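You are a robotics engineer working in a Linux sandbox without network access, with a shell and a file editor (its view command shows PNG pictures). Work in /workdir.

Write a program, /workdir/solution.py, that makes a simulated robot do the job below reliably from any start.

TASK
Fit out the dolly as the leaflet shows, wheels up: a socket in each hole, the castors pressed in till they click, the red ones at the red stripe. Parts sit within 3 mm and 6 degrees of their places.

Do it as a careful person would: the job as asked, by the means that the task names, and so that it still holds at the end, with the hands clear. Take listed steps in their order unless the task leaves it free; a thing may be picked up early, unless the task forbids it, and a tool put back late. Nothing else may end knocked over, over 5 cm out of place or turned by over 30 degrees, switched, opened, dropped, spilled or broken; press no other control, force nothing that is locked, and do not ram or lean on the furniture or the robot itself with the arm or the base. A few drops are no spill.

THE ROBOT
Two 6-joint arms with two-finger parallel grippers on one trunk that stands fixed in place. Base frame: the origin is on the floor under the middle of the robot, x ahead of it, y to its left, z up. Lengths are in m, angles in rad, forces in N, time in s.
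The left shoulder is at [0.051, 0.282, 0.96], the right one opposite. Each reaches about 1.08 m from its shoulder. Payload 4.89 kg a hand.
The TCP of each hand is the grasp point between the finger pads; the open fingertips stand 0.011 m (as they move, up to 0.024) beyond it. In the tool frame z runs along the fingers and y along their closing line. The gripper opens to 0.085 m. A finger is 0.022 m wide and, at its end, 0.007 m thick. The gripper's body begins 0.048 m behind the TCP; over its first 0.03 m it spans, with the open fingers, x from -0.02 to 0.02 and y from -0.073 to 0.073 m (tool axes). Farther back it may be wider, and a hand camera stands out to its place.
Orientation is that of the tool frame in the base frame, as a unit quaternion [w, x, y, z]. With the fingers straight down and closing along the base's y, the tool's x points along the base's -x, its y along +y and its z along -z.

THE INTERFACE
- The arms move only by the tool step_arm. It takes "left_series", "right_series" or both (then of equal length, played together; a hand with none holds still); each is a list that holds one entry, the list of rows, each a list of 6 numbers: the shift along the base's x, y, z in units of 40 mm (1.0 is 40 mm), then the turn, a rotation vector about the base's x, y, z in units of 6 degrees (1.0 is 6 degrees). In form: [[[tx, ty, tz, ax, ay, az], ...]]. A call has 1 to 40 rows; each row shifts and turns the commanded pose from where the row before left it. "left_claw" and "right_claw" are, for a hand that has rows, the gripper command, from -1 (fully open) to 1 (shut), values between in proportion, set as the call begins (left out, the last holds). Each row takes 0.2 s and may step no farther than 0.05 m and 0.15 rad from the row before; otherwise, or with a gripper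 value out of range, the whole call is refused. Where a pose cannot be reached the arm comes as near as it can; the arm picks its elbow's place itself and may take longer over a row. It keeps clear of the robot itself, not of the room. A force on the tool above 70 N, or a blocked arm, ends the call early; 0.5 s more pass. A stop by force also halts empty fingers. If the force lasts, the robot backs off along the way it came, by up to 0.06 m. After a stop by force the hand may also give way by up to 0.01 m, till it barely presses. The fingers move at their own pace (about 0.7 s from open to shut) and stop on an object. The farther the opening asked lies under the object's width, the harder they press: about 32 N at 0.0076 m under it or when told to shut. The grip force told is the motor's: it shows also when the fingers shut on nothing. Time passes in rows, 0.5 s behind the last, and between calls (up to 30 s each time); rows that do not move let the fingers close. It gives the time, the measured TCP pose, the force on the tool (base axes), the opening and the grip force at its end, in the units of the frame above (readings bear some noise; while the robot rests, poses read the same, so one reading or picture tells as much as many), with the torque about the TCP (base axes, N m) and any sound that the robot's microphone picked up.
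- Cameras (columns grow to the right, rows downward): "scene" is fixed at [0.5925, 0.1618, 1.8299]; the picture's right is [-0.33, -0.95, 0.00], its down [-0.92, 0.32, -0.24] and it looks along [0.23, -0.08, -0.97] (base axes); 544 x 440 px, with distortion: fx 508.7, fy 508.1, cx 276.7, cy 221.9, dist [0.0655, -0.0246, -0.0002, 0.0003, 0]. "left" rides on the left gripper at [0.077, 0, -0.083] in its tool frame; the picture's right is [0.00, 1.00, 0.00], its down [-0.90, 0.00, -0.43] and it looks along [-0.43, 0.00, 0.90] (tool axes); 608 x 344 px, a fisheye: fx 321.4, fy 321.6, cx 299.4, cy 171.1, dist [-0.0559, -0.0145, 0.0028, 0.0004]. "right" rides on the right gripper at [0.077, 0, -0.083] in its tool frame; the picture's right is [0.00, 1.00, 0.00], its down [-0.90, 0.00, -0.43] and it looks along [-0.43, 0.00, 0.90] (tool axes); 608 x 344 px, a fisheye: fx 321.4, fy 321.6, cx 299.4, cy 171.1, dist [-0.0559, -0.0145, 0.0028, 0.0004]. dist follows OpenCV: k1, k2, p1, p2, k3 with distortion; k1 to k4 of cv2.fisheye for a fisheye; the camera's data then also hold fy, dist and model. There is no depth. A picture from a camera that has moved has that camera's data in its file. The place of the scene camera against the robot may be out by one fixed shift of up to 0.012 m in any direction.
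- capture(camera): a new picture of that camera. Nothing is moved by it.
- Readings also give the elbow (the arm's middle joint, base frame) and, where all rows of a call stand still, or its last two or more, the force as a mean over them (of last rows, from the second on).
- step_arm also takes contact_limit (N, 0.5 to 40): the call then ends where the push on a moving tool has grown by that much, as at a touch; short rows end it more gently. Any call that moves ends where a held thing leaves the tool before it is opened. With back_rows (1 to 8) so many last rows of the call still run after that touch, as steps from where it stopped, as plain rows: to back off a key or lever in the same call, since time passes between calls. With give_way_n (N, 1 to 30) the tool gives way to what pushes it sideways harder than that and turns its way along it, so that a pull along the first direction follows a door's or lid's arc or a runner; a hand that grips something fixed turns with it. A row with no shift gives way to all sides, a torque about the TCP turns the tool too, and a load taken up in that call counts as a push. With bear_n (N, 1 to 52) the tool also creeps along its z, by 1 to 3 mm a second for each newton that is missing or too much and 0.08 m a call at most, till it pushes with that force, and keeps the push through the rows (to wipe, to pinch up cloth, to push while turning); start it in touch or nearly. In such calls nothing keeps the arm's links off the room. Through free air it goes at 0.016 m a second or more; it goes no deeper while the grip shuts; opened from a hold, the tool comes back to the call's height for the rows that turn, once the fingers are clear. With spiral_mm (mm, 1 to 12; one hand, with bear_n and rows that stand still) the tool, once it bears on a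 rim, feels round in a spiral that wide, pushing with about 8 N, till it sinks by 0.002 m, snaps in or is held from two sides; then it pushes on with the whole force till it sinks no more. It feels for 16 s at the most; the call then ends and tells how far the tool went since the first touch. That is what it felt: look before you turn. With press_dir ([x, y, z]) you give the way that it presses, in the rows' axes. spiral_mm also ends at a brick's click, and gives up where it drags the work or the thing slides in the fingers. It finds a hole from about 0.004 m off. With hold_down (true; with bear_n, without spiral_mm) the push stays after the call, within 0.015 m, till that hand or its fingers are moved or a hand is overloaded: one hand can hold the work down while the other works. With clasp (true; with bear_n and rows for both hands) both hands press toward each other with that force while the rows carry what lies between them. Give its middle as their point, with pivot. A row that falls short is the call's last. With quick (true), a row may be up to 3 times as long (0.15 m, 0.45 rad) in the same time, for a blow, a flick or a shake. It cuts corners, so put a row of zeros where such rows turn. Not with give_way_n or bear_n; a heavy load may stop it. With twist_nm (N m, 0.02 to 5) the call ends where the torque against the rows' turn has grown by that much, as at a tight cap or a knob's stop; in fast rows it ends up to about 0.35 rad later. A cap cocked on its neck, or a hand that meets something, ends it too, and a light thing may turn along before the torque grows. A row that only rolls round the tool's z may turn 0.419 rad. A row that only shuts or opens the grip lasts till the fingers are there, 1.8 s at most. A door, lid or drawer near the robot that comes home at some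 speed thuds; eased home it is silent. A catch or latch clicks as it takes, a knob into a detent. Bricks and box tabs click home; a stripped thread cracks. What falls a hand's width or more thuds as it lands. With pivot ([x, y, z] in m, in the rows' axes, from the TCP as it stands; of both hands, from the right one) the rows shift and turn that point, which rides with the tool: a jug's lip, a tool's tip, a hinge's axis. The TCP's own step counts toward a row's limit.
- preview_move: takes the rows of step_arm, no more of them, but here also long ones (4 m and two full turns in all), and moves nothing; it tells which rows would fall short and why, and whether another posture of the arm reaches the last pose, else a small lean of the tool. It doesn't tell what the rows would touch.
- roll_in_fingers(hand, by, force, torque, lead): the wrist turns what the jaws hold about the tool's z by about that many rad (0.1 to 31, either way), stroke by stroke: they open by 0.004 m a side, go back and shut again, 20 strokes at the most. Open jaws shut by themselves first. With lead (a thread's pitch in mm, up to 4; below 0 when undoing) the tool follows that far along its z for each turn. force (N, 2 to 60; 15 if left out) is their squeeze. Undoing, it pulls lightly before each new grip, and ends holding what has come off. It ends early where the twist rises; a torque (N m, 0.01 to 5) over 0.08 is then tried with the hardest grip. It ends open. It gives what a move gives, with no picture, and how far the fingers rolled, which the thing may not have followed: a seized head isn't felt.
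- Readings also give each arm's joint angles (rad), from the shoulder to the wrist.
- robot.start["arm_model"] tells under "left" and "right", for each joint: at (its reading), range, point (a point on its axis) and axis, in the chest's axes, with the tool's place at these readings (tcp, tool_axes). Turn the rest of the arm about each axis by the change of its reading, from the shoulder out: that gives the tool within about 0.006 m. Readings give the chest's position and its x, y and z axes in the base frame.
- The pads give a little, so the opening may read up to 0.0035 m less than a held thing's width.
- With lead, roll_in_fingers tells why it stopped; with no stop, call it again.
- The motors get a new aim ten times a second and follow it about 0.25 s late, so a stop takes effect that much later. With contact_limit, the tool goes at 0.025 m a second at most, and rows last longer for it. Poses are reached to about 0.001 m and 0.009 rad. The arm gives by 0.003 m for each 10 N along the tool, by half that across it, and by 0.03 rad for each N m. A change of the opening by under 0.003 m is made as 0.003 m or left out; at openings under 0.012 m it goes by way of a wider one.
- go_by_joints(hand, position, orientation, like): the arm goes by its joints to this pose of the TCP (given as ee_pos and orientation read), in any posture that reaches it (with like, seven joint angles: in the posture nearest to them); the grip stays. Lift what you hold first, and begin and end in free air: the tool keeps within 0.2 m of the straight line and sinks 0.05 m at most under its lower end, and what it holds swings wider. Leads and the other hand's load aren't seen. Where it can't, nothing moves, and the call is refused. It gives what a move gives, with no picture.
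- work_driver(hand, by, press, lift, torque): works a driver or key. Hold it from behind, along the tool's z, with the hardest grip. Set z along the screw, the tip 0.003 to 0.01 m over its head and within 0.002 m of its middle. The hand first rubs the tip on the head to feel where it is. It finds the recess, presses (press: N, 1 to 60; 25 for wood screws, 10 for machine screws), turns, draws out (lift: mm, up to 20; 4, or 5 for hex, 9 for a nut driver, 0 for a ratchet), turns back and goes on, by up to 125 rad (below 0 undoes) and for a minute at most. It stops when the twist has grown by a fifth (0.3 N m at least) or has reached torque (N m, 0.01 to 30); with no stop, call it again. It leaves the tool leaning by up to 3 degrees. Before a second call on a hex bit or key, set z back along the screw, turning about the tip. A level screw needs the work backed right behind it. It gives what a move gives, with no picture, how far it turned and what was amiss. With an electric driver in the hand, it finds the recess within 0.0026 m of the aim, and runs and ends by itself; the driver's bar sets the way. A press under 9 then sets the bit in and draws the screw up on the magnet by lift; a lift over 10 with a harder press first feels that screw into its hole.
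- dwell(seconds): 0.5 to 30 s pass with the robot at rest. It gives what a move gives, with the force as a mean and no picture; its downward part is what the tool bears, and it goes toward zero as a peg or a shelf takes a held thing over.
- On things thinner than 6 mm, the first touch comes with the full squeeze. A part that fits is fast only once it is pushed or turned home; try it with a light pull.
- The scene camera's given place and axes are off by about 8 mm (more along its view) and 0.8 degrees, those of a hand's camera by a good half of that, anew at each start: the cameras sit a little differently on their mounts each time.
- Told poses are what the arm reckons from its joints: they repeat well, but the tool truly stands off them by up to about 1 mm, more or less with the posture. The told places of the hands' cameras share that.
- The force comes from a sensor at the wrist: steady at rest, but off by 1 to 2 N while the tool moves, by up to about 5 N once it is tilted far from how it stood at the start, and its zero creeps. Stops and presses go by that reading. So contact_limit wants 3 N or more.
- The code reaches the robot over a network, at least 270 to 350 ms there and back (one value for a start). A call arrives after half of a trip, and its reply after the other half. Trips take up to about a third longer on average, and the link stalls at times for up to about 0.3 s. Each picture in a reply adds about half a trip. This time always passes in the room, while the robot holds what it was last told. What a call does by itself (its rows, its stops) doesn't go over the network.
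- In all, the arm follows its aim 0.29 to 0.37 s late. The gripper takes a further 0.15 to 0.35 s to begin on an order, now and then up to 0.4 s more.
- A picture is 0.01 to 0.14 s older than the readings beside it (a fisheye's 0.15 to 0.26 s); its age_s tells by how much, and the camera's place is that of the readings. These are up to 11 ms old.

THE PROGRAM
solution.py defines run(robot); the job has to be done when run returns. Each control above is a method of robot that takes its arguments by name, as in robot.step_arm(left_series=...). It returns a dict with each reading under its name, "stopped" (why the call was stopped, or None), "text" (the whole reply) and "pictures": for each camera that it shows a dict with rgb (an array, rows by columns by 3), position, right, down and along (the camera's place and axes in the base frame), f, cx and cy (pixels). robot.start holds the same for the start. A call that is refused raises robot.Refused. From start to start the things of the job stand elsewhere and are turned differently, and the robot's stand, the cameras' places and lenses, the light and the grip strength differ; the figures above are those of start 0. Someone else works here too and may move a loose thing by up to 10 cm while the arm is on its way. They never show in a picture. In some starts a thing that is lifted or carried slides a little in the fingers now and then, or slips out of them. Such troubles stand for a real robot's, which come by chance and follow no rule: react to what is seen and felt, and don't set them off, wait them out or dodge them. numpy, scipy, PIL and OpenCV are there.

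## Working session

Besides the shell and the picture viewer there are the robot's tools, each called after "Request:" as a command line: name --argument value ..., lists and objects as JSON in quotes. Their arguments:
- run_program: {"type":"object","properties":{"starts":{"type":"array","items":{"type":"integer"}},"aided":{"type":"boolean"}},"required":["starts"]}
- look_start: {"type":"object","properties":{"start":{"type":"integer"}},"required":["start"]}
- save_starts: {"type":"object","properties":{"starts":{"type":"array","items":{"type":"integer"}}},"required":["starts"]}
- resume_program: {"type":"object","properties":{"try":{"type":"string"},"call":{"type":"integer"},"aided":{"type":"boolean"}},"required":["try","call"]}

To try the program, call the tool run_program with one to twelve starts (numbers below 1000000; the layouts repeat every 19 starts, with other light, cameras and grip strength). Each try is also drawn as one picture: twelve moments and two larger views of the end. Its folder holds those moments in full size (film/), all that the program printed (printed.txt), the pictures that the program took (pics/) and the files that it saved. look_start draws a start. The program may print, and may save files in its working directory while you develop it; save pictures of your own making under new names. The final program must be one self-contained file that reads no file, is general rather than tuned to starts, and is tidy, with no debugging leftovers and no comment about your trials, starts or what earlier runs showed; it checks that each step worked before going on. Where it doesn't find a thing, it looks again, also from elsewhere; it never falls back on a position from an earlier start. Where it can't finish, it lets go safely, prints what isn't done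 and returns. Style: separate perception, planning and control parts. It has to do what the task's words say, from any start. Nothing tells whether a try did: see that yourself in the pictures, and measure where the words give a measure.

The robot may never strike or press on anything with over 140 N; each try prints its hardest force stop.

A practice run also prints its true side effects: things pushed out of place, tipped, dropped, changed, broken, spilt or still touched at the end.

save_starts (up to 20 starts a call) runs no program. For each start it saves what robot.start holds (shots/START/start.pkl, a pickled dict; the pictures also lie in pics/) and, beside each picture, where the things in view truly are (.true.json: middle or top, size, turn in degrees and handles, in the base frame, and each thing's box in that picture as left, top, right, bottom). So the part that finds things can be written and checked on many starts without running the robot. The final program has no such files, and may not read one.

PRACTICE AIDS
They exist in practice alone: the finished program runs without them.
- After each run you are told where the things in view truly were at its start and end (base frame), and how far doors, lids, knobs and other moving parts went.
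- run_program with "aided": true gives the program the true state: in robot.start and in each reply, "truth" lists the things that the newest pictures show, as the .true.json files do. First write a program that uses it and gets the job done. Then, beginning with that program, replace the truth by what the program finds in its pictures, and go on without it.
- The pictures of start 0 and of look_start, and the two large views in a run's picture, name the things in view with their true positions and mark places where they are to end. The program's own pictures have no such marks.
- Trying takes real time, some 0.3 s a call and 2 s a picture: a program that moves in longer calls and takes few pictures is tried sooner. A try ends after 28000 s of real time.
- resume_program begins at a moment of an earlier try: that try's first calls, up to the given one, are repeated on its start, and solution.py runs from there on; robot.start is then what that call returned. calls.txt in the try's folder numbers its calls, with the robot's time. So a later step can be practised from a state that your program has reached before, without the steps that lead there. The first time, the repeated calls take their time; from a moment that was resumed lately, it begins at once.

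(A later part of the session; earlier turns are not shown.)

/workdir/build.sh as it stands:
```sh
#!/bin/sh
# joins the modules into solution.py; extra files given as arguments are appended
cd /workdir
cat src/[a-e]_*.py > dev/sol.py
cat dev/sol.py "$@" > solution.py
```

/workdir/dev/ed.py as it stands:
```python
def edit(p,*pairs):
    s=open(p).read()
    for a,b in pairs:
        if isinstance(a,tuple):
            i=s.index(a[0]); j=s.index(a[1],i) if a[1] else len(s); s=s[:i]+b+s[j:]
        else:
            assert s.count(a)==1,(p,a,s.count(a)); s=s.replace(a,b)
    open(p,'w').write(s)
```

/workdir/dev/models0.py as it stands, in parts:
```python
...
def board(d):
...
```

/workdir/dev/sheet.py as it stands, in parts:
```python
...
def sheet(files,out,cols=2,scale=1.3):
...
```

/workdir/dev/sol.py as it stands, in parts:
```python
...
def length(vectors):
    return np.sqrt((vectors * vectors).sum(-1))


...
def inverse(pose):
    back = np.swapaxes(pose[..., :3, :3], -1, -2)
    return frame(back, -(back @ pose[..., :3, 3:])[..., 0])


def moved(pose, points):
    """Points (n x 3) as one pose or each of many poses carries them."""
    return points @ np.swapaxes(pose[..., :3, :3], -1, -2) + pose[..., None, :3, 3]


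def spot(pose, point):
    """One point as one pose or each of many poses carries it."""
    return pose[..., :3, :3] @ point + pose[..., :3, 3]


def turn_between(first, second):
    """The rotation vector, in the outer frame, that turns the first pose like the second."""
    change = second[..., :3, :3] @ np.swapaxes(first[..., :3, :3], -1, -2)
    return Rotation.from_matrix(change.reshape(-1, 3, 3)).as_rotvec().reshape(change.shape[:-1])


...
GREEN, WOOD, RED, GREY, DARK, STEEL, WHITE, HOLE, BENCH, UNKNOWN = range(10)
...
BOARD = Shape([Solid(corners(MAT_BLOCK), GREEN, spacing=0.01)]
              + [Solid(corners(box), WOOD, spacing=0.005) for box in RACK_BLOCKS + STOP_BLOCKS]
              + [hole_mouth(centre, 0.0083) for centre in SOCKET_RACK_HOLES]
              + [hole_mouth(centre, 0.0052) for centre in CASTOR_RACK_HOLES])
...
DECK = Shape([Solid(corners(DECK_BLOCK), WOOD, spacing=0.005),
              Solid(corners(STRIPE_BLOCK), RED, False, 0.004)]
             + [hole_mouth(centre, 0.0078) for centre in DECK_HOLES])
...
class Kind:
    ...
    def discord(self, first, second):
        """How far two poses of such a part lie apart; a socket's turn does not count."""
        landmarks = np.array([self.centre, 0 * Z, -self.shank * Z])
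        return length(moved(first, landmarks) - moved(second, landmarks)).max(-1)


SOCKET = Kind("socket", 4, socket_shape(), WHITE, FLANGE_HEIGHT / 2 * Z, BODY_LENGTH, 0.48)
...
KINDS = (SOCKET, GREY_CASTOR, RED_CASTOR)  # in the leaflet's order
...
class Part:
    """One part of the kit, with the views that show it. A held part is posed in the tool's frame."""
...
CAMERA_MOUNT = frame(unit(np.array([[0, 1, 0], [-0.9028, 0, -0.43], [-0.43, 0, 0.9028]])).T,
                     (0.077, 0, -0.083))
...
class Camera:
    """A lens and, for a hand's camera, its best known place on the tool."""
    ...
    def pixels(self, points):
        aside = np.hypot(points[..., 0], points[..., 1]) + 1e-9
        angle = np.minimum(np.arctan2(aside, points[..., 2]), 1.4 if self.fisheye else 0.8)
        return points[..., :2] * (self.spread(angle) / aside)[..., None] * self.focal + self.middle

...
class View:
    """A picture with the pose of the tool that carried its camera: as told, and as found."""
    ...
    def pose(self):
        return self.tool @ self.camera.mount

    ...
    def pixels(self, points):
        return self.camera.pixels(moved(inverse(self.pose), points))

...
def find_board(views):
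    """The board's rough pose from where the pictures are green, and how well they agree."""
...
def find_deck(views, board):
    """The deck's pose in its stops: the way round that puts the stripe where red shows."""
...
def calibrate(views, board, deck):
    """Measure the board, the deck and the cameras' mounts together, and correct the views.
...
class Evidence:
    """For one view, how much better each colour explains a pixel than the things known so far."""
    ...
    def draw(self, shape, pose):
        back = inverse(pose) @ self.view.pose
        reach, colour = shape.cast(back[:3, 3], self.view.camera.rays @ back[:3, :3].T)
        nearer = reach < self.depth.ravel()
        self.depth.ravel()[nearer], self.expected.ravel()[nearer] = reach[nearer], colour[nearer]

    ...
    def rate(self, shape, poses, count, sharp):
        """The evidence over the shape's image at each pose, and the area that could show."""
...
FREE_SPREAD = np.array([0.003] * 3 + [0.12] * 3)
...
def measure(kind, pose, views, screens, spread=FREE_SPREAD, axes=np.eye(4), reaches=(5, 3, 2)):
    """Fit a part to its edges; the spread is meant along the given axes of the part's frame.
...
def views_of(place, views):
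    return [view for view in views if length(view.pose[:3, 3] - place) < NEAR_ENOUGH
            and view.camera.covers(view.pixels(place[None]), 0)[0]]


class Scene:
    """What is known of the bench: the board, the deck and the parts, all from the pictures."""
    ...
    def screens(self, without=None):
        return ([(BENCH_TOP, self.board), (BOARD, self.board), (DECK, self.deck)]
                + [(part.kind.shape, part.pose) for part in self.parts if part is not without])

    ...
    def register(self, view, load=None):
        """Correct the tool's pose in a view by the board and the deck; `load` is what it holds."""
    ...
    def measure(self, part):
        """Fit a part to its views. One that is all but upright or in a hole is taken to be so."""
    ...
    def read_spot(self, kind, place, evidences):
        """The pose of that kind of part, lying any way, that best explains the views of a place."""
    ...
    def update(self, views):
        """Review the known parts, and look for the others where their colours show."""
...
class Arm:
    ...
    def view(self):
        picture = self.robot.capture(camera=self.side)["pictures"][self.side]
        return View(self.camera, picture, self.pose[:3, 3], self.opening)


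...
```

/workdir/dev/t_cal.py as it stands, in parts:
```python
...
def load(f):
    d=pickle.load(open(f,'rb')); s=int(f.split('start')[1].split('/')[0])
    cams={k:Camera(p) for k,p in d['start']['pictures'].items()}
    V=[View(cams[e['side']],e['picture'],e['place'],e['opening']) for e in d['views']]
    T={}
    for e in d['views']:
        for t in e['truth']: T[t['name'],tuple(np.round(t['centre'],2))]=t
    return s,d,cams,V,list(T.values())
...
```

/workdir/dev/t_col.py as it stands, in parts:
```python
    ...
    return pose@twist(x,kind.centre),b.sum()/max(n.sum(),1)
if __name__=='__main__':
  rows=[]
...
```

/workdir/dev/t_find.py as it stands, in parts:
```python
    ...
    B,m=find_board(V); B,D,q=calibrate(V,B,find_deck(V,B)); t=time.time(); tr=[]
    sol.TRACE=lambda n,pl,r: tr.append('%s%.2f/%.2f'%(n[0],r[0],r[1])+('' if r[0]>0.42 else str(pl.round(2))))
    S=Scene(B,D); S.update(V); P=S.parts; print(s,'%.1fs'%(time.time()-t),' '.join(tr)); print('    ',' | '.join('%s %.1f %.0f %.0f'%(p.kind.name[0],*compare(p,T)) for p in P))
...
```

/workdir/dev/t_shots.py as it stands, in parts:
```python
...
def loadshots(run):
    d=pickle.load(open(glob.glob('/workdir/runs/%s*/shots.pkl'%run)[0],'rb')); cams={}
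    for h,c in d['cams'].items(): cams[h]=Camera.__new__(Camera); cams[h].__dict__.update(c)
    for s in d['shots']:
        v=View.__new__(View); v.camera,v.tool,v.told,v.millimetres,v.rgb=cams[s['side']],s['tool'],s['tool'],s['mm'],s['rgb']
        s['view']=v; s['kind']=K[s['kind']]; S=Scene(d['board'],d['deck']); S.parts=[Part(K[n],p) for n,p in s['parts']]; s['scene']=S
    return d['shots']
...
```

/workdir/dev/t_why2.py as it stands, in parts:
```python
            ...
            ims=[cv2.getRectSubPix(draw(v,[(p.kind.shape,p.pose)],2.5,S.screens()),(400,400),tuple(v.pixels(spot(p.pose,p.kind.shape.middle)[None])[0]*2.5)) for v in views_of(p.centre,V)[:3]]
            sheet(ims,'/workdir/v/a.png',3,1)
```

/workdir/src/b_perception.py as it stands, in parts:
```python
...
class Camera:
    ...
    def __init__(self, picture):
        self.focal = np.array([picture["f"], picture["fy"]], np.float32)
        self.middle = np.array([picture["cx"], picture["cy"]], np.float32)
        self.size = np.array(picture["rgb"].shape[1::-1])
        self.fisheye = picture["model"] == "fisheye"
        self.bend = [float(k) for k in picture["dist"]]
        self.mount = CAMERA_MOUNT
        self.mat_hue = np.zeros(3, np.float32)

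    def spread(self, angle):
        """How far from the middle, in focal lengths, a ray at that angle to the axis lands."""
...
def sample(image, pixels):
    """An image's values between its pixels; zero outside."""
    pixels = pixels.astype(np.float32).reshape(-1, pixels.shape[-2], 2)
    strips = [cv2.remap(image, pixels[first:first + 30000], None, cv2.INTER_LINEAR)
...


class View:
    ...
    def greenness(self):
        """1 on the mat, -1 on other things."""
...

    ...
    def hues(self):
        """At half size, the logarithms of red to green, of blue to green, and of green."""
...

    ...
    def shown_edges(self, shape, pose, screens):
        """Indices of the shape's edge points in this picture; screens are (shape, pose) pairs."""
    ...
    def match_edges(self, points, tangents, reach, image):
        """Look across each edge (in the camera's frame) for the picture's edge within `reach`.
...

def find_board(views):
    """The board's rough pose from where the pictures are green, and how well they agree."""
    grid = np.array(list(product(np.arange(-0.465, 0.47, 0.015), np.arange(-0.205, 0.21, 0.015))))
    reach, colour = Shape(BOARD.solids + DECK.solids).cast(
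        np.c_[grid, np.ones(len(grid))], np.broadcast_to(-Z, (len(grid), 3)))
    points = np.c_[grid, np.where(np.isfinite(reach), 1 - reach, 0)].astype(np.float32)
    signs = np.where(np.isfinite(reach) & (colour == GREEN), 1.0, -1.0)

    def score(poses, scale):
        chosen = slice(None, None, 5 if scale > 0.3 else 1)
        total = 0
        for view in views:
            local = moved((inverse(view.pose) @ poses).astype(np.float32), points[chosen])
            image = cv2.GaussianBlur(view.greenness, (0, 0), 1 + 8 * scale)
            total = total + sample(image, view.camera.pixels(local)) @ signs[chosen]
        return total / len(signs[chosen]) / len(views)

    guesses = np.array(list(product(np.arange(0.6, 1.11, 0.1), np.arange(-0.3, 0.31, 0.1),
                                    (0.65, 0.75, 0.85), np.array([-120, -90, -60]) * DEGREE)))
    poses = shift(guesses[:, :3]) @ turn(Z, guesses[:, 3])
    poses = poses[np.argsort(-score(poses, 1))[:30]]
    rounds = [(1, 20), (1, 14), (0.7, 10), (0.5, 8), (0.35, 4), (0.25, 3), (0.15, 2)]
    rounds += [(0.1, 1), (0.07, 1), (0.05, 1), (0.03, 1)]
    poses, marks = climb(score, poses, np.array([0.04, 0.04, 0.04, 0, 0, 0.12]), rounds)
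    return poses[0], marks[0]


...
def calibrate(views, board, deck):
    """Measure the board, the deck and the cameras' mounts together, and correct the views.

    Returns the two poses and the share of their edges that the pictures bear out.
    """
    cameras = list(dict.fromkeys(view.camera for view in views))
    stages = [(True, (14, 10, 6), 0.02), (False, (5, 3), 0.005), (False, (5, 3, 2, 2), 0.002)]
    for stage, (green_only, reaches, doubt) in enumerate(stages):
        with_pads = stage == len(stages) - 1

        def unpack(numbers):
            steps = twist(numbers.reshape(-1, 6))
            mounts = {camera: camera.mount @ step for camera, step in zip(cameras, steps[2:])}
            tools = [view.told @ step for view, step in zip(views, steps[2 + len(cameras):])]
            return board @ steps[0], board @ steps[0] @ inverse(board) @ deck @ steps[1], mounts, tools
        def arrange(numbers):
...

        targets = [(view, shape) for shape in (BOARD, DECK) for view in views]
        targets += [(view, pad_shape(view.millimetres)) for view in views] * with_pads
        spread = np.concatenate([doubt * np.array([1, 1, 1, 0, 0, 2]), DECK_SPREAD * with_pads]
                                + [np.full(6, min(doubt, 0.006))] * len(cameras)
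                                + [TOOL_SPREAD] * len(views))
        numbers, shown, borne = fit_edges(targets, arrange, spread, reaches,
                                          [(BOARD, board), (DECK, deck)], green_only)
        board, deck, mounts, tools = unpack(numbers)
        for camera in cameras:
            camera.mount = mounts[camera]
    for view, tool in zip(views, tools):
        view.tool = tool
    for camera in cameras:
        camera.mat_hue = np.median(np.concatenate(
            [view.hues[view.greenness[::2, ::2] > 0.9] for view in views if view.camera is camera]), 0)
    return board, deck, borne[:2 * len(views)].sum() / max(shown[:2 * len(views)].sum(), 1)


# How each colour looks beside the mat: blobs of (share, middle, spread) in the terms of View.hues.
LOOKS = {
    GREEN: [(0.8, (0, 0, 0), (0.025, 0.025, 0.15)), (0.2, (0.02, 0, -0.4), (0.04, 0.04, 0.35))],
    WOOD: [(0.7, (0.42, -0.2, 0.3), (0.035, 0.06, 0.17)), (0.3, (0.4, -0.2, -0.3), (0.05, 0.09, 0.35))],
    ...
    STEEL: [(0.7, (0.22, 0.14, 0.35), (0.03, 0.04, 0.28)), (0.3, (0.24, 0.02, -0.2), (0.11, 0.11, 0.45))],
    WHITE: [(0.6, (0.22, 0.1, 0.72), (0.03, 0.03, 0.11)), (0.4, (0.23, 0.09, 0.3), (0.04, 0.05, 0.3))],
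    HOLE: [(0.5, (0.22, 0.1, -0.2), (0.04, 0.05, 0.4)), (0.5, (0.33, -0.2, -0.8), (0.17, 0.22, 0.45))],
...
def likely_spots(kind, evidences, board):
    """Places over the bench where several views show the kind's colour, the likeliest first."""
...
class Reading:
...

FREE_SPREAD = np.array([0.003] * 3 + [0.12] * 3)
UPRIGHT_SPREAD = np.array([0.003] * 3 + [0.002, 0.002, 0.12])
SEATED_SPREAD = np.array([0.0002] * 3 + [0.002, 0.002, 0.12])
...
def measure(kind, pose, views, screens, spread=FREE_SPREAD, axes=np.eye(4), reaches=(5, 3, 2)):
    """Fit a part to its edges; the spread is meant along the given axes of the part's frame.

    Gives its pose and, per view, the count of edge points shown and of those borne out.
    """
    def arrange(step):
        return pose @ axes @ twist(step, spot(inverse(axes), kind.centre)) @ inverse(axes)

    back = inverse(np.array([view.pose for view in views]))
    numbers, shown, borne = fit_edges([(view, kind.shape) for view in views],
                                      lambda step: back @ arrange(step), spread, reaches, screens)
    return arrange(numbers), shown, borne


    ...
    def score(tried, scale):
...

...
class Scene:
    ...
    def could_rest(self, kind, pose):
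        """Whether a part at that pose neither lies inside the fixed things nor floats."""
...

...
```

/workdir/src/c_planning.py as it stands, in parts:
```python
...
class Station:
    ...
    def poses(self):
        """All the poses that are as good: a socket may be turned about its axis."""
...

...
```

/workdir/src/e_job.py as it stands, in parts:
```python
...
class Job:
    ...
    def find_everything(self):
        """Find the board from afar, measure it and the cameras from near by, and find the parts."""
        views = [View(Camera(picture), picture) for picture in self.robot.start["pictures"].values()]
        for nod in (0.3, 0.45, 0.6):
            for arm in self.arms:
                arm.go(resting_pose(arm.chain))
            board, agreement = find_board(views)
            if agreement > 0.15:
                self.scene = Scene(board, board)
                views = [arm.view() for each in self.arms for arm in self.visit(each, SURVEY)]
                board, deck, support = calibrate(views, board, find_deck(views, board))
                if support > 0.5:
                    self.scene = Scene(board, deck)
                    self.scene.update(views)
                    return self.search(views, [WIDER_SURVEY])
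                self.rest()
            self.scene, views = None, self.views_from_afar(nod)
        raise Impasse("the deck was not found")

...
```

```bash
cd /workdir/dev; cat > t_run.py <<'E'
# rebuilds a run's first survey from its saved pictures
import json,os
from t_col import *
def pic(f):
    p=json.load(open(f[:-3]+'json')); p['rgb']=cv2.imread(f)[:,:,::-1].copy(); return p
def survey(run,more=0):
    d=glob.glob('/workdir/runs/%s'%run)[0]; fs=sorted(glob.glob(d+'/pics/*.png'))
    start={f.split('_')[-1][:-4]:pic(f) for f in fs[:3]}; cams={k:Camera(p) for k,p in start.items()}
    sides=[f.split('_')[-1][:-4] for f in fs[3:]]; n=sides.index('right'); n+=min(5,next((i for i,s in enumerate(sides[n:]) if s!='right'),5))
    V=[View(cams[s],pic(f)) for s,f in zip(sides[:n+more],fs[3:])]
    c=d+'/cal2.pkl'
    if not os.path.exists(c):
        B,m=find_board([View(Camera(p),p) for p in start.values()]); B,D,q=calibrate(V[:n],B,find_deck(V[:n],B))
        pickle.dump((B,D,q,{h:(k.mount,k.mat_hue) for h,k in cams.items()},[v.tool for v in V[:n]]),open(c,'wb'))
    B,D,q,M,T=pickle.load(open(c,'rb'))
    for h in cams: cams[h].mount,cams[h].mat_hue=M[h]
    for v,t in zip(V,T): v.tool=t
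    S=Scene(B,D)
    for v in V[n:]: S.register(v)
    return S,V,q
def crops(S,kind,pose,V,scale=5,size=240):
    return [cv2.getRectSubPix(draw(v,[(kind.shape,pose)],scale,S.screens()),(size,size),tuple((v.pixels(spot(pose,kind.shape.middle)[None])[0]+.5)*scale)) for v in V]
if __name__=='__main__':
    S,V,q=survey(sys.argv[1]); print(q)
    place=spot(S.board,np.array(eval(sys.argv[2]))); near=views_of(place,V); E=[Evidence(v,S.screens()) for v in near]
    r=S.read_spot(SOCKET,place,E); print(r.edges,r.colours,(inverse(S.board)@r.pose)[:3,2:].T*[[1],[1000]])
    for e in E:
        p,n,b=measure(SOCKET,r.pose,[e.view],S.screens(),FREE_SPREAD/100); ev,a=e.rate(SOCKET.shape,r.pose[None],None,True)
        u=(e.view.pixels(moved(r.pose,np.array([[.01,0,.009],[0,.01,.009]])))/2).round().astype(int)
        print(n,b/n,ev/a,(e.view.hues-e.view.camera.mat_hue)[u[:,1],u[:,0]].ravel(),e.view.rgb[u[0,1]*2,u[0,0]*2])
    sheet(crops(S,SOCKET,r.pose,near),'/workdir/v/a.png',5,1)
E
python t_run.py 019_start98 "(0.252,0.032,0.024)"
```

```text
0.7461170642679004
0.5497631372566677 0.3906528719278774 [[ -0.05   0.01   1.  ]
 [251.88  31.07  21.42]]
[111] [0.83] [0.52] [0.22 0.17 0.72 0.2  0.17 0.87] [216 212 204]
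[106] [0.48] [0.36] [0.16 0.19 0.67 0.19 0.18 0.66] [231 234 226]
[105] [0.45] [0.46] [0.17 0.18 0.72 0.17 0.2  0.72] [243 244 231]
[92] [0.44] [0.27] [0.16 0.19 0.74 0.17 0.19 0.72] [248 251 240]
[91] [0.41] [0.37] [0.17 0.18 0.73 0.17 0.19 0.73] [243 244 233]
[115] [0.63] [0.35] [0.16 0.19 0.55 0.17 0.18 0.66] [214 217 210]
```

View /workdir/v/a.png

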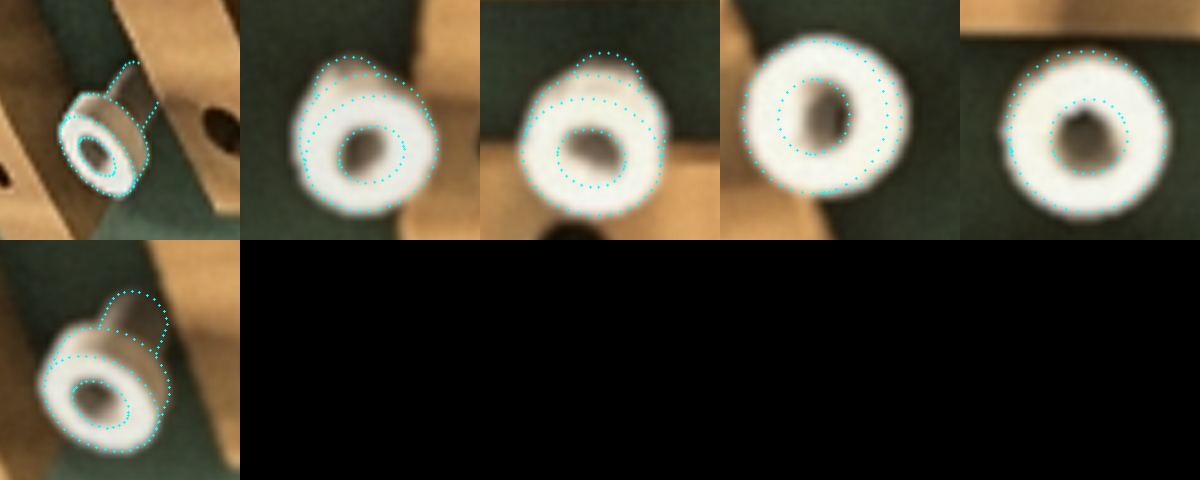

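```bash
cd /workdir/dev; cat > t_all.py <<'E'
# all recent surveys: calibrate and find the parts once, and keep them
from t_run import *
import sol
from multiprocessing import Pool
def one(d):
    run=os.path.basename(d); S,V,q=survey(run); log=[]
    sol.TRACE=lambda n,w,r: log.append((n,w,r))
    S.update(V); pickle.dump([(p.kind.name,p.pose) for p in S.parts],open(d+'/parts.pkl','wb'))
    return '%s q%.2f n%d '%(run,q,len(S.parts))+' '.join('%s%.2f/%.2f'%(n[0],*r) for n,w,r in log)
if __name__=='__main__':
    ds=sorted(sum((glob.glob('/workdir/runs/%s*'%a) for a in sys.argv[1:]),[]))
    with Pool(2) as P:
        for l in P.imap(one,ds): print(l.replace('0.','.'))
E
time OMP_NUM_THREADS=1 python t_all.py 014 017 018 019
```

```text
014_start30 q.80 n8 r.54/.27 r.63/.60 g.70/.80 g.69/.73 s.69/.83 s.74/.79 s.68/.79 s.78/.85
014_start39 q.77 n8 r.64/.48 r.60/.55 g.71/.86 g.73/.80 s.72/.79 s.57/.80 s.61/.82 s.74/.85
014_start53 q.80 n8 r.63/.55 r.66/.57 g.50/.66 g.70/.81 s.73/.83 s.73/.75 s.74/.81 s.76/.84
014_start9 q.79 n8 r.73/.51 r.73/.46 g.58/.63 g.60/.60 s.75/.74 s.79/.83 s.77/.75 s.80/.75
017_start39 q.77 n8 r.65/.48 r.61/.55 g.72/.86 g.72/.80 s.74/.80 s.55/.80 s.61/.81 s.74/.84
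017_start68 q.74 n8 r.58/.27 r.71/.59 g.70/.86 g.70/.82 s.61/.81 s.68/.84 s.64/.86 s.72/.66
017_start71 q.79 n8 r.74/.55 r.64/.53 g.55/.73 g.65/.82 s.68/.83 s.71/.84 s.73/.74 s.74/.70
017_start72 q.49 n3 r.33/.39 r.35/.53 r.40/.41 r.36/.53 r.26/.38 r.00/.00 g.57/.64 g.69/.78 s.35/.63 s.32/.58 s.31/.73 s.60/.52 s.15/.75 s.13/.70 s.18/.36
018_start101 q.81 n8 r.67/.53 r.66/.53 g.66/.79 g.63/.81 s.66/.71 s.70/.64 s.72/.51 s.67/.55
018_start103 q.73 n8 r.55/.32 r.66/.57 g.55/.71 g.67/.85 s.58/.83 s.72/.87 s.64/.81 s.70/.80
018_start105 q.82 n8 r.74/.56 r.73/.47 g.57/.65 g.76/.77 s.80/.84 s.75/.81 s.82/.74 s.84/.80
018_start107 q.74 n8 r.71/.57 r.74/.54 g.67/.85 g.51/.69 s.73/.85 s.64/.80 s.79/.86 s.66/.85
018_start111 q.81 n8 r.64/.32 r.75/.55 g.72/.81 g.57/.60 s.75/.75 s.75/.84 s.73/.76 s.80/.71
018_start95 q.81 n8 r.75/.54 r.71/.44 g.65/.79 g.53/.63 s.76/.72 s.75/.68 s.71/.62 s.71/.58
018_start97 q.77 n8 r.65/.58 r.68/.61 g.59/.63 g.67/.85 s.62/.86 s.60/.90 s.74/.76 s.76/.75
018_start99 q.79 n8 r.72/.58 r.66/.51 g.69/.84 g.74/.82 s.70/.88 s.78/.78 s.73/.86 s.75/.79
019_start100 q.80 n8 r.78/.54 r.70/.47 g.55/.64 g.79/.83 s.77/.90 s.76/.75 s.77/.78 s.79/.83
019_start102 q.83 n8 r.81/.50 r.70/.56 g.58/.62 g.66/.80 s.74/.70 s.78/.71 s.74/.57 s.80/.57
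019_start104 q.71 n8 r.68/.46 r.65/.53 g.50/.65 g.48/.62 s.61/.80 s.67/.86 s.65/.78 s.67/.84
019_start108 q.73 n8 r.60/.50 r.63/.53 g.55/.69 g.67/.86 s.56/.83 s.58/.80 s.66/.84 s.60/.70
019_start112 q.81 n8 r.66/.52 r.71/.57 g.50/.67 g.71/.83 s.73/.81 s.75/.76 s.72/.76 s.76/.72
019_start113 q.79 n8 r.75/.56 r.71/.54 g.71/.86 g.59/.63 s.67/.78 s.71/.83 s.73/.74 s.76/.86
019_start98 q.75 n7 r.64/.52 r.61/.54 g.76/.87 g.58/.62 s.76/.83 s.75/.78 s.62/.67 s.55/.39 s.52/.45 s.52/.44 s.21/.37 s.00/.53 s.00/.53
real	2m53.530s
user	5m33.898s
sys	0m0.801s
```

```bash
cd /workdir/dev; cat > /tmp/t.py <<'E'
import sys; sys.path.insert(0,'/workdir/dev')
from t_run import *
d='/workdir/runs/017_start72'; fs=sorted(glob.glob(d+'/pics/*.png')); print([f.split('/')[-1] for f in fs[:15]])
S,V,q=survey('017_start72'); o=np.array((*DECKS[72%19],0.752))
print((S.board[:3,3]-o)*1000,[np.r_[(inverse(CAMERA_MOUNT)@v.camera.mount)[:3,3],turn_between(CAMERA_MOUNT,v.camera.mount)]*1000 for v in (V[0],V[-1])])
start={f.split('_')[-1][:-4]:pic(f) for f in fs[:3]}
for i in range(4):
    B,m=find_board([View(Camera(p),p) for p in start.values()]); print((B[:3,3]-o)*1000,np.degrees(np.arctan2(B[1,0],B[0,0])),m)
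sheet([draw(v,[(BOARD,S.board),(DECK,S.deck)],1,S.screens()) for v in V[:2]+V[5:9]],'/workdir/v/a.png',2,1)
E
python /tmp/t.py
```

```text
['000_left.png', '000_right.png', '000_scene.png', '005_left.png', '008_left.png', '010_left.png', '013_left.png', '015_left.png', '020_right.png', '022_right.png', '025_right.png', '028_right.png', '030_right.png', '035_left.png', '044_left.png']
[-6.87 -0.02 -2.75] [array([ 6.57,  3.38,  3.23, -6.82, -0.96, 22.3 ]), array([  0.26, -22.25,  24.47,   2.97, -45.63,  17.13])]
[-23.43   5.8   15.74] -90.93308935387704 0.47181689258431136
[-23.02   6.03  15.96] -91.0268278152683 0.47169322985592593
[-22.81   5.68  14.77] -90.88152547397216 0.47139490302968895
[-21.94   6.17  15.1 ] -91.13183554033152 0.4710841803356212
```

View /workdir/v/a.png

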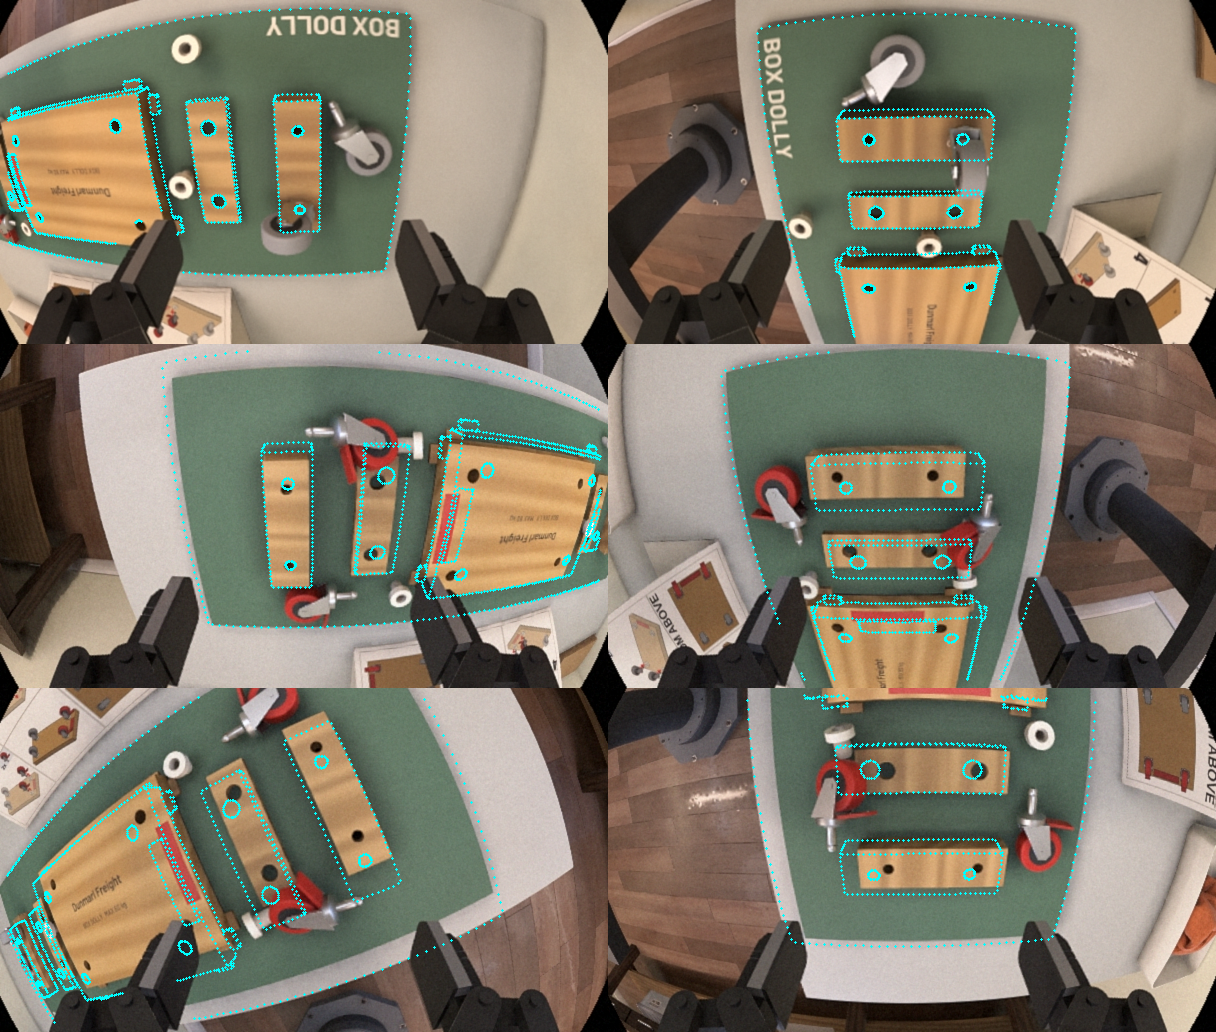

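```bash
cd /workdir; cat > /tmp/e2.py <<'E'
import sys; sys.path.insert(0,'dev')
from ed import edit
edit('src/b_perception.py',
('''def find_board(views):
    """The board's rough pose from where the pictures are green, and how well they agree."""''',
'''def find_board(views, near=None):
    """The board's rough pose from where the pictures are green, and how well they agree."""'''),
('''    poses = poses[np.argsort(-score(poses, 1))[:30]]
''','''    poses = poses[np.argsort(-score(poses, 1))[:30]] if near is None else np.array([near] * 12)
'''),
('''    Returns the two poses and the share of their edges that the pictures bear out.
''','''    Returns the two poses and the share of their edges that the worse camera bears out.
'''),
('''    return board, deck, borne[:2 * len(views)].sum() / max(shown[:2 * len(views)].sum(), 1)
''','''    owner = [cameras.index(view.camera) for view, _ in targets]
    return board, deck, (np.bincount(owner, borne) / (np.bincount(owner, shown) + 1)).min()
'''))
edit('src/e_job.py',
('''                board, deck, support = calibrate(views, board, find_deck(views, board))
''','''                board = find_board(views, near=board)[0]
                board, deck, support = calibrate(views, board, find_deck(views, board))
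'''))
edit('dev/t_run.py',('B,D,q=calibrate(V[:n]','B=B1=find_board(V[:n],B)[0]; B,D,q=calibrate(V[:n]'),
("        pickle.dump((B,D,q","        print(run,'rough',((B1-B)[:3,3]*1000).round(),'%.2f'%q,flush=True)\n        pickle.dump((B,D,q"))
E
python /tmp/e2.py; ./build.sh dev/hook.py; cd dev; rm ../runs/*/cal2.pkl; cat > /tmp/t.py <<'E'
import sys; sys.path.insert(0,'/workdir/dev')
from t_run import *
from multiprocessing import Pool
def one(d): survey(os.path.basename(d))
with Pool(2) as P: P.map(one,sorted(glob.glob('/workdir/runs/01[4789]*')))
E
time OMP_NUM_THREADS=1 python /tmp/t.py | cut -c5- | tr '\n' ';'
```

```text
start30 rough [-1. -1.  4.] 0.74;start9 rough [ 4.  0. -7.] 0.72;start39 rough [-1. -1. 13.] 0.67;start39 rough [ 1. -0. 12.] 0.68;start53 rough [ 1. -0.  6.] 0.75;start68 rough [0. 0. 8.] 0.70;start71 rough [-1. -0.  6.] 0.74;start103 rough [ 2. -1.  2.] 0.66;start72 rough [ 1. -0.  2.] 0.76;start105 rough [ 0. -0.  7.] 0.77;start101 rough [-1.  2.  8.] 0.76;start107 rough [ 1. -2.  3.] 0.65;start111 rough [4. 1. 2.] 0.77;start99 rough [-0. -1. -1.] 0.73;start95 rough [ 2.  1. -2.] 0.72;start100 rough [-1.  2.  0.] 0.75;start97 rough [ 1. -1.  5.] 0.70;start102 rough [-1. -1.  0.] 0.75;start104 rough [4. 0. 1.] 0.62;start113 rough [ 3.  0. -3.] 0.69;start108 rough [ 1.  1. -5.] 0.68;start98 rough [ 1. -1. -1.] 0.67;start112 rough [ 0. -1. -0.] 0.74;
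real	0m21.890s
user	0m41.082s
sys	0m0.369s
```

```bash
cd /workdir; sed -i 's/if support > 0.5:/if support > 0.45:/' src/e_job.py; sed -i 's/(True, (14, 10, 6), 0.02)/(True, (20, 14, 10, 6), 0.02)/' src/b_perception.py; ./build.sh dev/hook.py; cd dev; rm ../runs/017_start72/parts.pkl; OMP_NUM_THREADS=1 python t_all.py 017_start72; cat > t_bias.py <<'E'
from t_run import *
K={k.name:k for k in KINDS}
rows=[]
for d in sorted(glob.glob('/workdir/runs/01[4789]*')):
    S,V,q=survey(os.path.basename(d)); S.parts=[Part(K[n],p) for n,p in pickle.load(open(d+'/parts.pkl','rb'))]
    for p in S.parts:
        if p.kind is not SOCKET: continue
        for v in views_of(p.centre,V):
            i=v.shown_edges(p.kind.shape,p.pose,S.screens(p))
            if not len(i): continue
            P=inverse(v.pose)@p.pose; pts=moved(P,p.kind.shape.edge_points[i])
            ac,miss,cl=v.match_edges(pts,p.kind.shape.edge_tangents[i]@P[:3,:3].T,3,v.tones)
            u=v.camera.pixels(pts)+miss[:,None]*ac
            a,b=(sample(v.tones,u+k*ac)[0].mean(-1) for k in (-2,2))
            loc=p.kind.shape.edge_points[i]; hole=length(loc[:,:2])<0.0072
            rows.append(np.c_[np.maximum(a,b)**2*255,abs(a-b),miss*np.sign(a-b),cl,hole,np.full(len(i),int(d.split('start')[1]))])
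R=np.concatenate(rows); R=R[R[:,3]>0.5]
for hole in (0,1):
  print('hole',hole)
  for lo,hi in ((60,120),(120,160),(160,190),(190,210),(210,222),(222,232),(232,240),(240,256)):
    out=[]
    for c0,c1 in ((0,.1),(.1,.2),(.2,.35),(.35,1)):
        m=(R[:,0]>=lo)&(R[:,0]<hi)&(R[:,1]>=c0)&(R[:,1]<c1)&(R[:,4]==hole)
        out.append('%5d %5.2f±%.2f'%(m.sum(),np.median(R[m,2]),R[m,2].std()) if m.sum()>20 else ' '*16)
    print(lo,*out)
E
python t_bias.py
```

```text
017_start72 q.76 n8 r.67/.48 r.67/.57 g.64/.62 g.70/.79 s.77/.88 s.82/.84 s.73/.84 s.70/.70
hole 0
60  1349  0.07±0.86  2174  0.16±0.76   856  0.34±0.79    39  0.79±0.62
120   224 -0.00±0.66  1175  0.12±0.53  1838  0.21±0.78   292  0.46±0.96
160    70  0.14±0.71   400  0.19±0.69  2564  0.26±0.80  1656  0.46±0.80
190    89  0.20±0.48   431  0.23±0.78  4334  0.24±0.79  2747  0.40±0.63
210    36  0.11±0.25   245  0.20±0.44  2774  0.24±0.74  1967  0.37±0.55
222    52  0.10±0.24   245  0.16±0.59  2192  0.24±0.72  1853  0.37±0.55
232                    254  0.25±0.61  2168  0.27±0.79  1399  0.38±0.57
240    62  0.12±0.26   403  0.25±0.33  1948  0.26±0.62  1328  0.36±0.46
hole 1
60                                                                    
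120                     35  0.24±0.65   152  2.30±1.04   144  1.83±0.79
160                    120  0.36±0.73  1065  0.79±0.99  1003  1.31±0.74
190                    357  0.25±0.58  1426  0.50±0.80  1509  0.80±0.66
210                    177  0.38±0.57   996  0.43±0.59  1089  0.71±0.61
222                    153  0.31±0.42   936  0.49±0.53   947  0.69±0.48
232                    108  0.25±0.32   671  0.41±0.44   552  0.63±0.51
240                    188  0.37±0.26   691  0.44±0.38   328  0.50±0.43
```

```bash
cd /workdir; for k in socket "grey castor" "red castor"; do echo $k; cat runs/01[1-9]*/log.txt | grep "still $k" | awk '{print $NF, $(NF-1)}' | sort -n | awk '$1<0.56 {printf "%s(%s) ", $1,$2} END {print NR}' | cut -c1-1500; done; cat runs/01[7-9]*/log.txt | grep " held " | awk '{print $NF}' | sort -n | awk '$1<0.53 {printf "%s ", $1} END {print NR}'
```

```text
socket
0.01(0.5) 0.02(2.2) 0.03(1.2) 0.04(2.8) 0.05(1.5) 0.08(3.9) 0.17(0.2) 0.25(2.7) 0.26(1.5) 0.26(2.0) 0.26(3.5) 0.27(0.5) 0.28(1.6) 0.28(3.9) 0.29(1.4) 0.3(5.0) 0.33(1.4) 0.46(0.2) 0.48(0.4) 0.51(0.5) 0.52(0.4) 0.52(1.5) 0.54(0.5) 0.55(0.5) 0.55(0.6) 307
grey castor
0.06(0.2) 0.18(4.7) 0.24(1.5) 0.36(1.5) 0.44(1.3) 0.44(2.2) 0.45(0.7) 0.48(0.8) 0.49(1.3) 0.49(2.1) 0.49(2.4) 0.5(0.6) 0.5(1.5) 0.51(1.1) 0.51(1.1) 0.51(2.0) 0.52(0.6) 0.52(0.9) 0.52(1.0) 0.52(1.2) 0.53(0.5) 0.53(0.5) 0.53(0.7) 0.53(0.9) 0.54(0.5) 0.54(0.9) 0.54(0.9) 0.54(2.1) 0.55(1.1) 0.55(1.6) 0.55(1.7) 263
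red castor
0.05(1.7) 0.09(1.7) 0.19(0.8) 0.35(1.1) 0.35(1.8) 0.36(1.3) 0.38(1.1) 0.44(1.1) 0.46(2.3) 0.49(1.8) 0.49(1.8) 0.5(0.8) 0.5(1.4) 0.5(1.5) 0.5(1.7) 0.52(0.9) 0.52(0.9) 0.52(1.3) 0.53(0.8) 0.53(1.0) 0.54(0.1) 0.54(0.7) 0.54(1.2) 0.54(1.3) 0.54(1.3) 0.54(1.8) 0.54(2.0) 0.55(0.8) 0.55(0.8) 0.55(0.9) 0.55(1.4) 0.55(1.7) 0.55(1.8) 0.55(2.6) 279
0.06 0.14 0.19 0.23 0.27 0.28 0.28 0.41 0.41 0.42 0.42 0.43 0.43 0.44 0.44 0.44 0.44 0.45 0.45 0.45 0.45 0.46 0.46 0.46 0.46 0.47 0.47 0.47 0.47 0.47 0.48 0.48 0.49 0.49 0.49 0.49 0.49 0.49 0.49 0.5 0.5 0.5 0.5 0.5 0.5 0.5 0.5 0.5 0.51 0.51 0.51 0.51 0.51 0.51 0.51 0.51 0.51 0.51 0.51 0.51 0.52 0.52 0.52 0.52 0.52 0.52 0.52 0.52 0.52 0.52 0.52 0.52 368
```

```bash
cd /workdir; grep -h -A1 "still .* 0.3[5-8]$" runs/01[1-9]*/log.txt | cut -c1-100 | tr -s ' ' | head -24; grep -l "still .* 0.3[5-8]$" runs/01[1-9]*/log.txt; for f in runs/01[7-9]*/log.txt; do awk -v f=$(echo $f | cut -c6-18) '/ take /{k=$4; c=$1} / held /{if ($NF<0.47) {h=$2" "$NF; getline; s=$0; gsub(/ +/," ",s); getline; e=$0; gsub(/ +/," ",e); print f,c,k,h,"|",s,"|",substr(e,1,40)}}' $f; done | sed 's/0\././g; s/_start/ /'
```

```text
 still red castor 1.8 0.35
 err [ 1.7 -0.1 0.1] yaw -3 tilt 1/0 reg [-0.3 -0.2 0. ]
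--
 still red castor 1.1 0.38
 err [ 0.1 1.1 -1.4] yaw -0 tilt 3/0 reg [-0.5 0.3 -0.5]
--
 still red castor 1.1 0.35
 err [-3.4 -7.2 1.5] yaw -0 tilt 0/41 reg [ 0.1 -0.4 -0.2]
--
 still red castor 1.3 0.36
 err [ 0.7 -0.4 -0.7] yaw -1 tilt 3/0 reg [-0.3 -0.3 -0.3]
--
 still grey castor 1.5 0.36
 err [ 1.2 0. -0.7] yaw -0 tilt 2/0 reg [-0.2 -0.4 -0.4]
runs/014_start30/log.txt
runs/014_start39/log.txt
runs/014_start53/log.txt
runs/019_start108/log.txt
017 39/l #76 socket .6 .43 |  slid 1.1 [.53 .51 .51 .51 .25 .49] |  err [ .4 -.4 -.7] yaw 0 tilt 1/1 | b
017 68/l #190 grey .6 .45 |  slid .6 [.46 .47 .32 .46 .46 .35] |  err [-. .4 -.3] yaw 0 tilt 92/91 | b
017 72/l #93 grey .7 .42 |  slid 1.2 [.62 .61 .62 .52 .62 .43] |  err [-.3 .1 -1.2] yaw -1 tilt 2/1 | b
018 101/ #247 red .8 .46 |  slid 1.8 [.58 .58 .58 .5 .58 .44] |  err [ .1 -.4 1.2] yaw -1 tilt 1/0 | b
018 103/ #41 socket .4 .46 |  slid .4 [.5 .51 .49 .48 .46 .24] |  err [ 1.3 .6 -.8] yaw 0 tilt 1/0 | be
018 103/ #140 grey .4 .46 |  slid 3.0 [.52 .51 .49 .52 .26 .25] |  err [-1. 1.8 -.6] yaw 3 tilt 91/91 | b
018 105/ #58 socket .3 .28 |  slid 1.4 [.57 .48 .48 .26 .27 .27] |  err [-.1 -.2 -.7] yaw 0 tilt 1/1 | b
018 107/ #82 socket .1 .28 |  slid 1.6 [.63 .61 .59 .61 .46 .28] |  err [ 1. -.7 1.2] yaw 0 tilt 0/1 | bef
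018 107/ #120 socket .2 .45 |  slid 3.3 [.54 .49 .55 .48 .51 .46] |  err [ .7 1.9 -.2] yaw 0 tilt 73/72 | 
018 107/ #234 red 3.3 .45 |  slid 5.6 [.65 .65 .65 .65 .33 .65] |  err [ .4 -.4 -.4] yaw -0 tilt 5/4 | 
018 111/ #122 grey .9 .41 |  slid 6.6 [.72 .73 .72 .72 .71 .45] |  err [ .3 .4 -.1] yaw 0 tilt 5/5 | be
018 95/l #172 red 1.2 .41 |  slid 1.8 [.54 .56 .56 .55 .54 .56] |  err [ .9 .6 -.2] yaw 0 tilt 1/0 | be
018 97/l #166 red .6 .42 |  slid 1.4 [.52 .48 .45 .48 .37 .23] |  err [-.2 .7 -1. ] yaw 0 tilt 91/91 | 
018 99/l #76 socket .3 .23 |  slid 1.4 [.52 .49 .42 .29 .35 .28] |  err [-.1 -1.1 -.4] yaw 0 tilt 1/1 | b
018 99/l #93 grey .6 .44 |  slid .6 [.45 .45 .48 .33 .33 .38] |  err [ .3 -.4 .3] yaw 0 tilt 0/1 | be
019 100/ #118 grey 3.9 .19 |  slid 7.0 [.32 .32 .39 .33 .59 .54] |  err [-1.1 .7 -.3] yaw -1 tilt 1/2 | b
019 102/ #159 red .5 .14 |  slid 9.3 [.24 .62 .63 .63 .63 .62] |  err [ .6 .4 -.3] yaw -1 tilt 1/2 | b
019 104/ #24 socket .3 .45 |  slid 1.8 [.5 .5 .23 .47 .25 .49] |  err [ .8 -.2 .8] yaw 0 tilt 0/0 | be
019 104/ #24 socket .3 .46 |  slid .3 [.47 .48 .48 .41 .27 .4 ] |  err [1.2 .1 1.3] yaw 0 tilt 1/0 | befo
019 104/ #60 socket .3 .43 |  slid 1.1 [.53 .51 .5 .27 .27 .42] |  err [ .3 -.6 .6] yaw 0 tilt 1/1 | be
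019 108/ #178 red .5 .44 |  slid 7.1 [.46 .52 .53 .42 .4 .31] |  err [ 3.1 -2.1 -3.7] yaw 2 tilt 88/91 |
019 108/ #178 red 1.4 .44 |  slid 2.4 [.51 .51 .5 .45 .3 .4 ] |  err [ .3 -1.8 -2.8] yaw 1 tilt 1/4 | b
019 112/ #40 socket .4 .27 |  slid 1.7 [.53 .49 .48 .15 .35 .22] |  err [ . .3 -.6] yaw 0 tilt 1/2 | bef
019 113/ #56 socket .3 .44 |  slid 1.7 [.66 .64 .3 .63 .58 .35] |  err [ .8 -.1 -.6] yaw 0 tilt 1/2 | b
019 113/ #112 socket .1 .06 |  slid 6.3 [.36 .58 .59 .48 .59 .58] |  err [ .1 -.1 .5] yaw 0 tilt 6/5 | be
```

```bash
cd /workdir; cat > /tmp/e3.py <<'E'
import sys; sys.path.insert(0,'dev')
from ed import edit
edit('src/b_perception.py',
('''        self.mat_hue = np.zeros(3, np.float32)
''','''        self.mat_hue = np.zeros(3, np.float32)
        self.clarity = 1.0  # the share of the board's edges that its pictures bear out
'''),
('''    Returns the two poses and the share of their edges that the worse camera bears out.
''','''    Returns the poses of the board and of the deck.
'''),
(('''    for camera in cameras:
        camera.mat_hue''','''

# How each colour'''),
'''    for camera in cameras:
        own = [view.camera is camera for view, _ in targets]
        camera.clarity = borne[own].sum() / (shown[own].sum() + 1)
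        camera.mat_hue = np.median(np.concatenate(
            [view.hues[view.greenness[::2, ::2] > 0.9] for view in views if view.camera is camera]), 0)
    return board, deck
'''),
('''    Gives its pose and, per view, the count of edge points shown and of those borne out.
''','''    Gives its pose and, per view, the count of edge points shown and of those that a camera of
    the usual clarity would bear out.
'''),
('''    return arrange(numbers), shown, borne
''','''    return arrange(numbers), shown, borne * [USUAL_CLARITY / view.camera.clarity for view in views]
'''),
('''FREE_SPREAD = np.array([0.003] * 3 + [0.12] * 3)
''','''USUAL_CLARITY = 0.75
FREE_SPREAD = np.array([0.003] * 3 + [0.12] * 3)
'''),
('''    WHITE: [(0.6, (0.22, 0.1, 0.72), (0.03, 0.03, 0.11)), (0.4, (0.23, 0.09, 0.3), (0.04, 0.05, 0.3))],''',
'''    WHITE: [(0.45, (0.22, 0.1, 0.72), (0.03, 0.03, 0.11)), (0.3, (0.23, 0.09, 0.3), (0.04, 0.05, 0.3)),
            (0.25, (0.19, 0.13, 0.72), (0.06, 0.08, 0.15))],'''))
edit('src/e_job.py',
('''                board, deck, support = calibrate(views, board, find_deck(views, board))
                if support > 0.45:''','''                board, deck = calibrate(views, board, find_deck(views, board))
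                if all(view.camera.clarity > 0.45 for view in views):'''))
edit('dev/t_run.py',('B,D,q=calibrate(V[:n],B,find_deck(V[:n],B))','B,D=calibrate(V[:n],B,find_deck(V[:n],B)); q=min(c.clarity for c in cams.values())'),
('(k.mount,k.mat_hue)','(k.mount,k.mat_hue,k.clarity)'),('cams[h].mount,cams[h].mat_hue=','cams[h].mount,cams[h].mat_hue,cams[h].clarity='),
("print(run,'rough'","0 and print(run,'rough'"))
E
python /tmp/e3.py; ./build.sh dev/hook.py; cd dev; rm ../runs/*/cal2.pkl; cat > t_false.py <<'E'
# all socket candidates of each survey, as if sockets were always missing
from t_run import *
from multiprocessing import Pool
K={k.name:k for k in KINDS}
def one(d):
    run=os.path.basename(d); S,V,q=survey(run); P=[Part(K[n],p) for n,p in pickle.load(open(d+'/parts.pkl','rb'))]
    S.parts=[p for p in P if p.kind is not SOCKET]; E=[Evidence(v,S.screens()) for v in V]; out=[]
    for _,place in zip(range(9),likely_spots(SOCKET,E,S.board)):
        near=views_of(place,V); r=S.read_spot(SOCKET,place,[e for e in E if e.view in near]); L=spot(inverse(S.board),place)
        true=any(SOCKET.discord(p.pose,r.pose)<0.004 for p in P if p.kind is SOCKET)
        if S.could_rest(SOCKET,r.pose) and r.edges>0.3: out.append('%s%.2f/%.2f'%('' if true else 'F(%d,%d)'%tuple(L[:2]*100),r.edges,r.colours))
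    return '%s q%.2f '%(run[9:],q)+' '.join(out)
if __name__=='__main__':
    with Pool(2) as P:
        for l in P.imap(one,sorted(glob.glob('/workdir/runs/01[789]*'))): print(l.replace('0.','.'))
E
time OMP_NUM_THREADS=1 python t_false.py
```

```text
39 q.68 .73/.80 .59/.80 .66/.80 .74/.84
68 q.70 .65/.83 .71/.83 .67/.85 .74/.66
71 q.74 .67/.83 .70/.83 .74/.71 .75/.69 .67/.81
72 q.76 .73/.86 .69/.75 .72/.85 .78/.83 .78/.86 .70/.74
101 q.76 .65/.79 .68/.74 .67/.75 .65/.72 .66/.77 .68/.74
103 q.66 .64/.82 .75/.86 .71/.79 .74/.81 .76/.86 .71/.80
105 q.77 .77/.82 .73/.80 .79/.73 .82/.79 .80/.76 .78/.83
107 q.65 .72/.81 .74/.84 .78/.86 .72/.85 .74/.83 .78/.87
111 q.77 .73/.75 .73/.82 .70/.75 .77/.68
95 q.72 .72/.78 .73/.81 .72/.81 .72/.70 .72/.79
97 q.70 .65/.85 .65/.88 .74/.75 .77/.73 .77/.73
99 q.73 .72/.87 .78/.78 .74/.85 .74/.78
100 q.75 .76/.89 .75/.78 .75/.76 .77/.81 .75/.75 .76/.83
102 q.75 .70/.79 .73/.72 .76/.79 .75/.78 .74/.75 .70/.76
104 q.61 .71/.81 .69/.86 .70/.79 .78/.85 .69/.86
108 q.68 .61/.80 .64/.80 .70/.83 .64/.74
112 q.74 .70/.81 .72/.82 .75/.78 .76/.73 .71/.82
113 q.69 .71/.83 .68/.76 .77/.74 .81/.85 .71/.83
98 q.67 .78/.82 .76/.78 .68/.75 F(25,3).59/.71 .76/.78
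real	1m27.415s
user	2m44.452s
sys	0m0.461s
```

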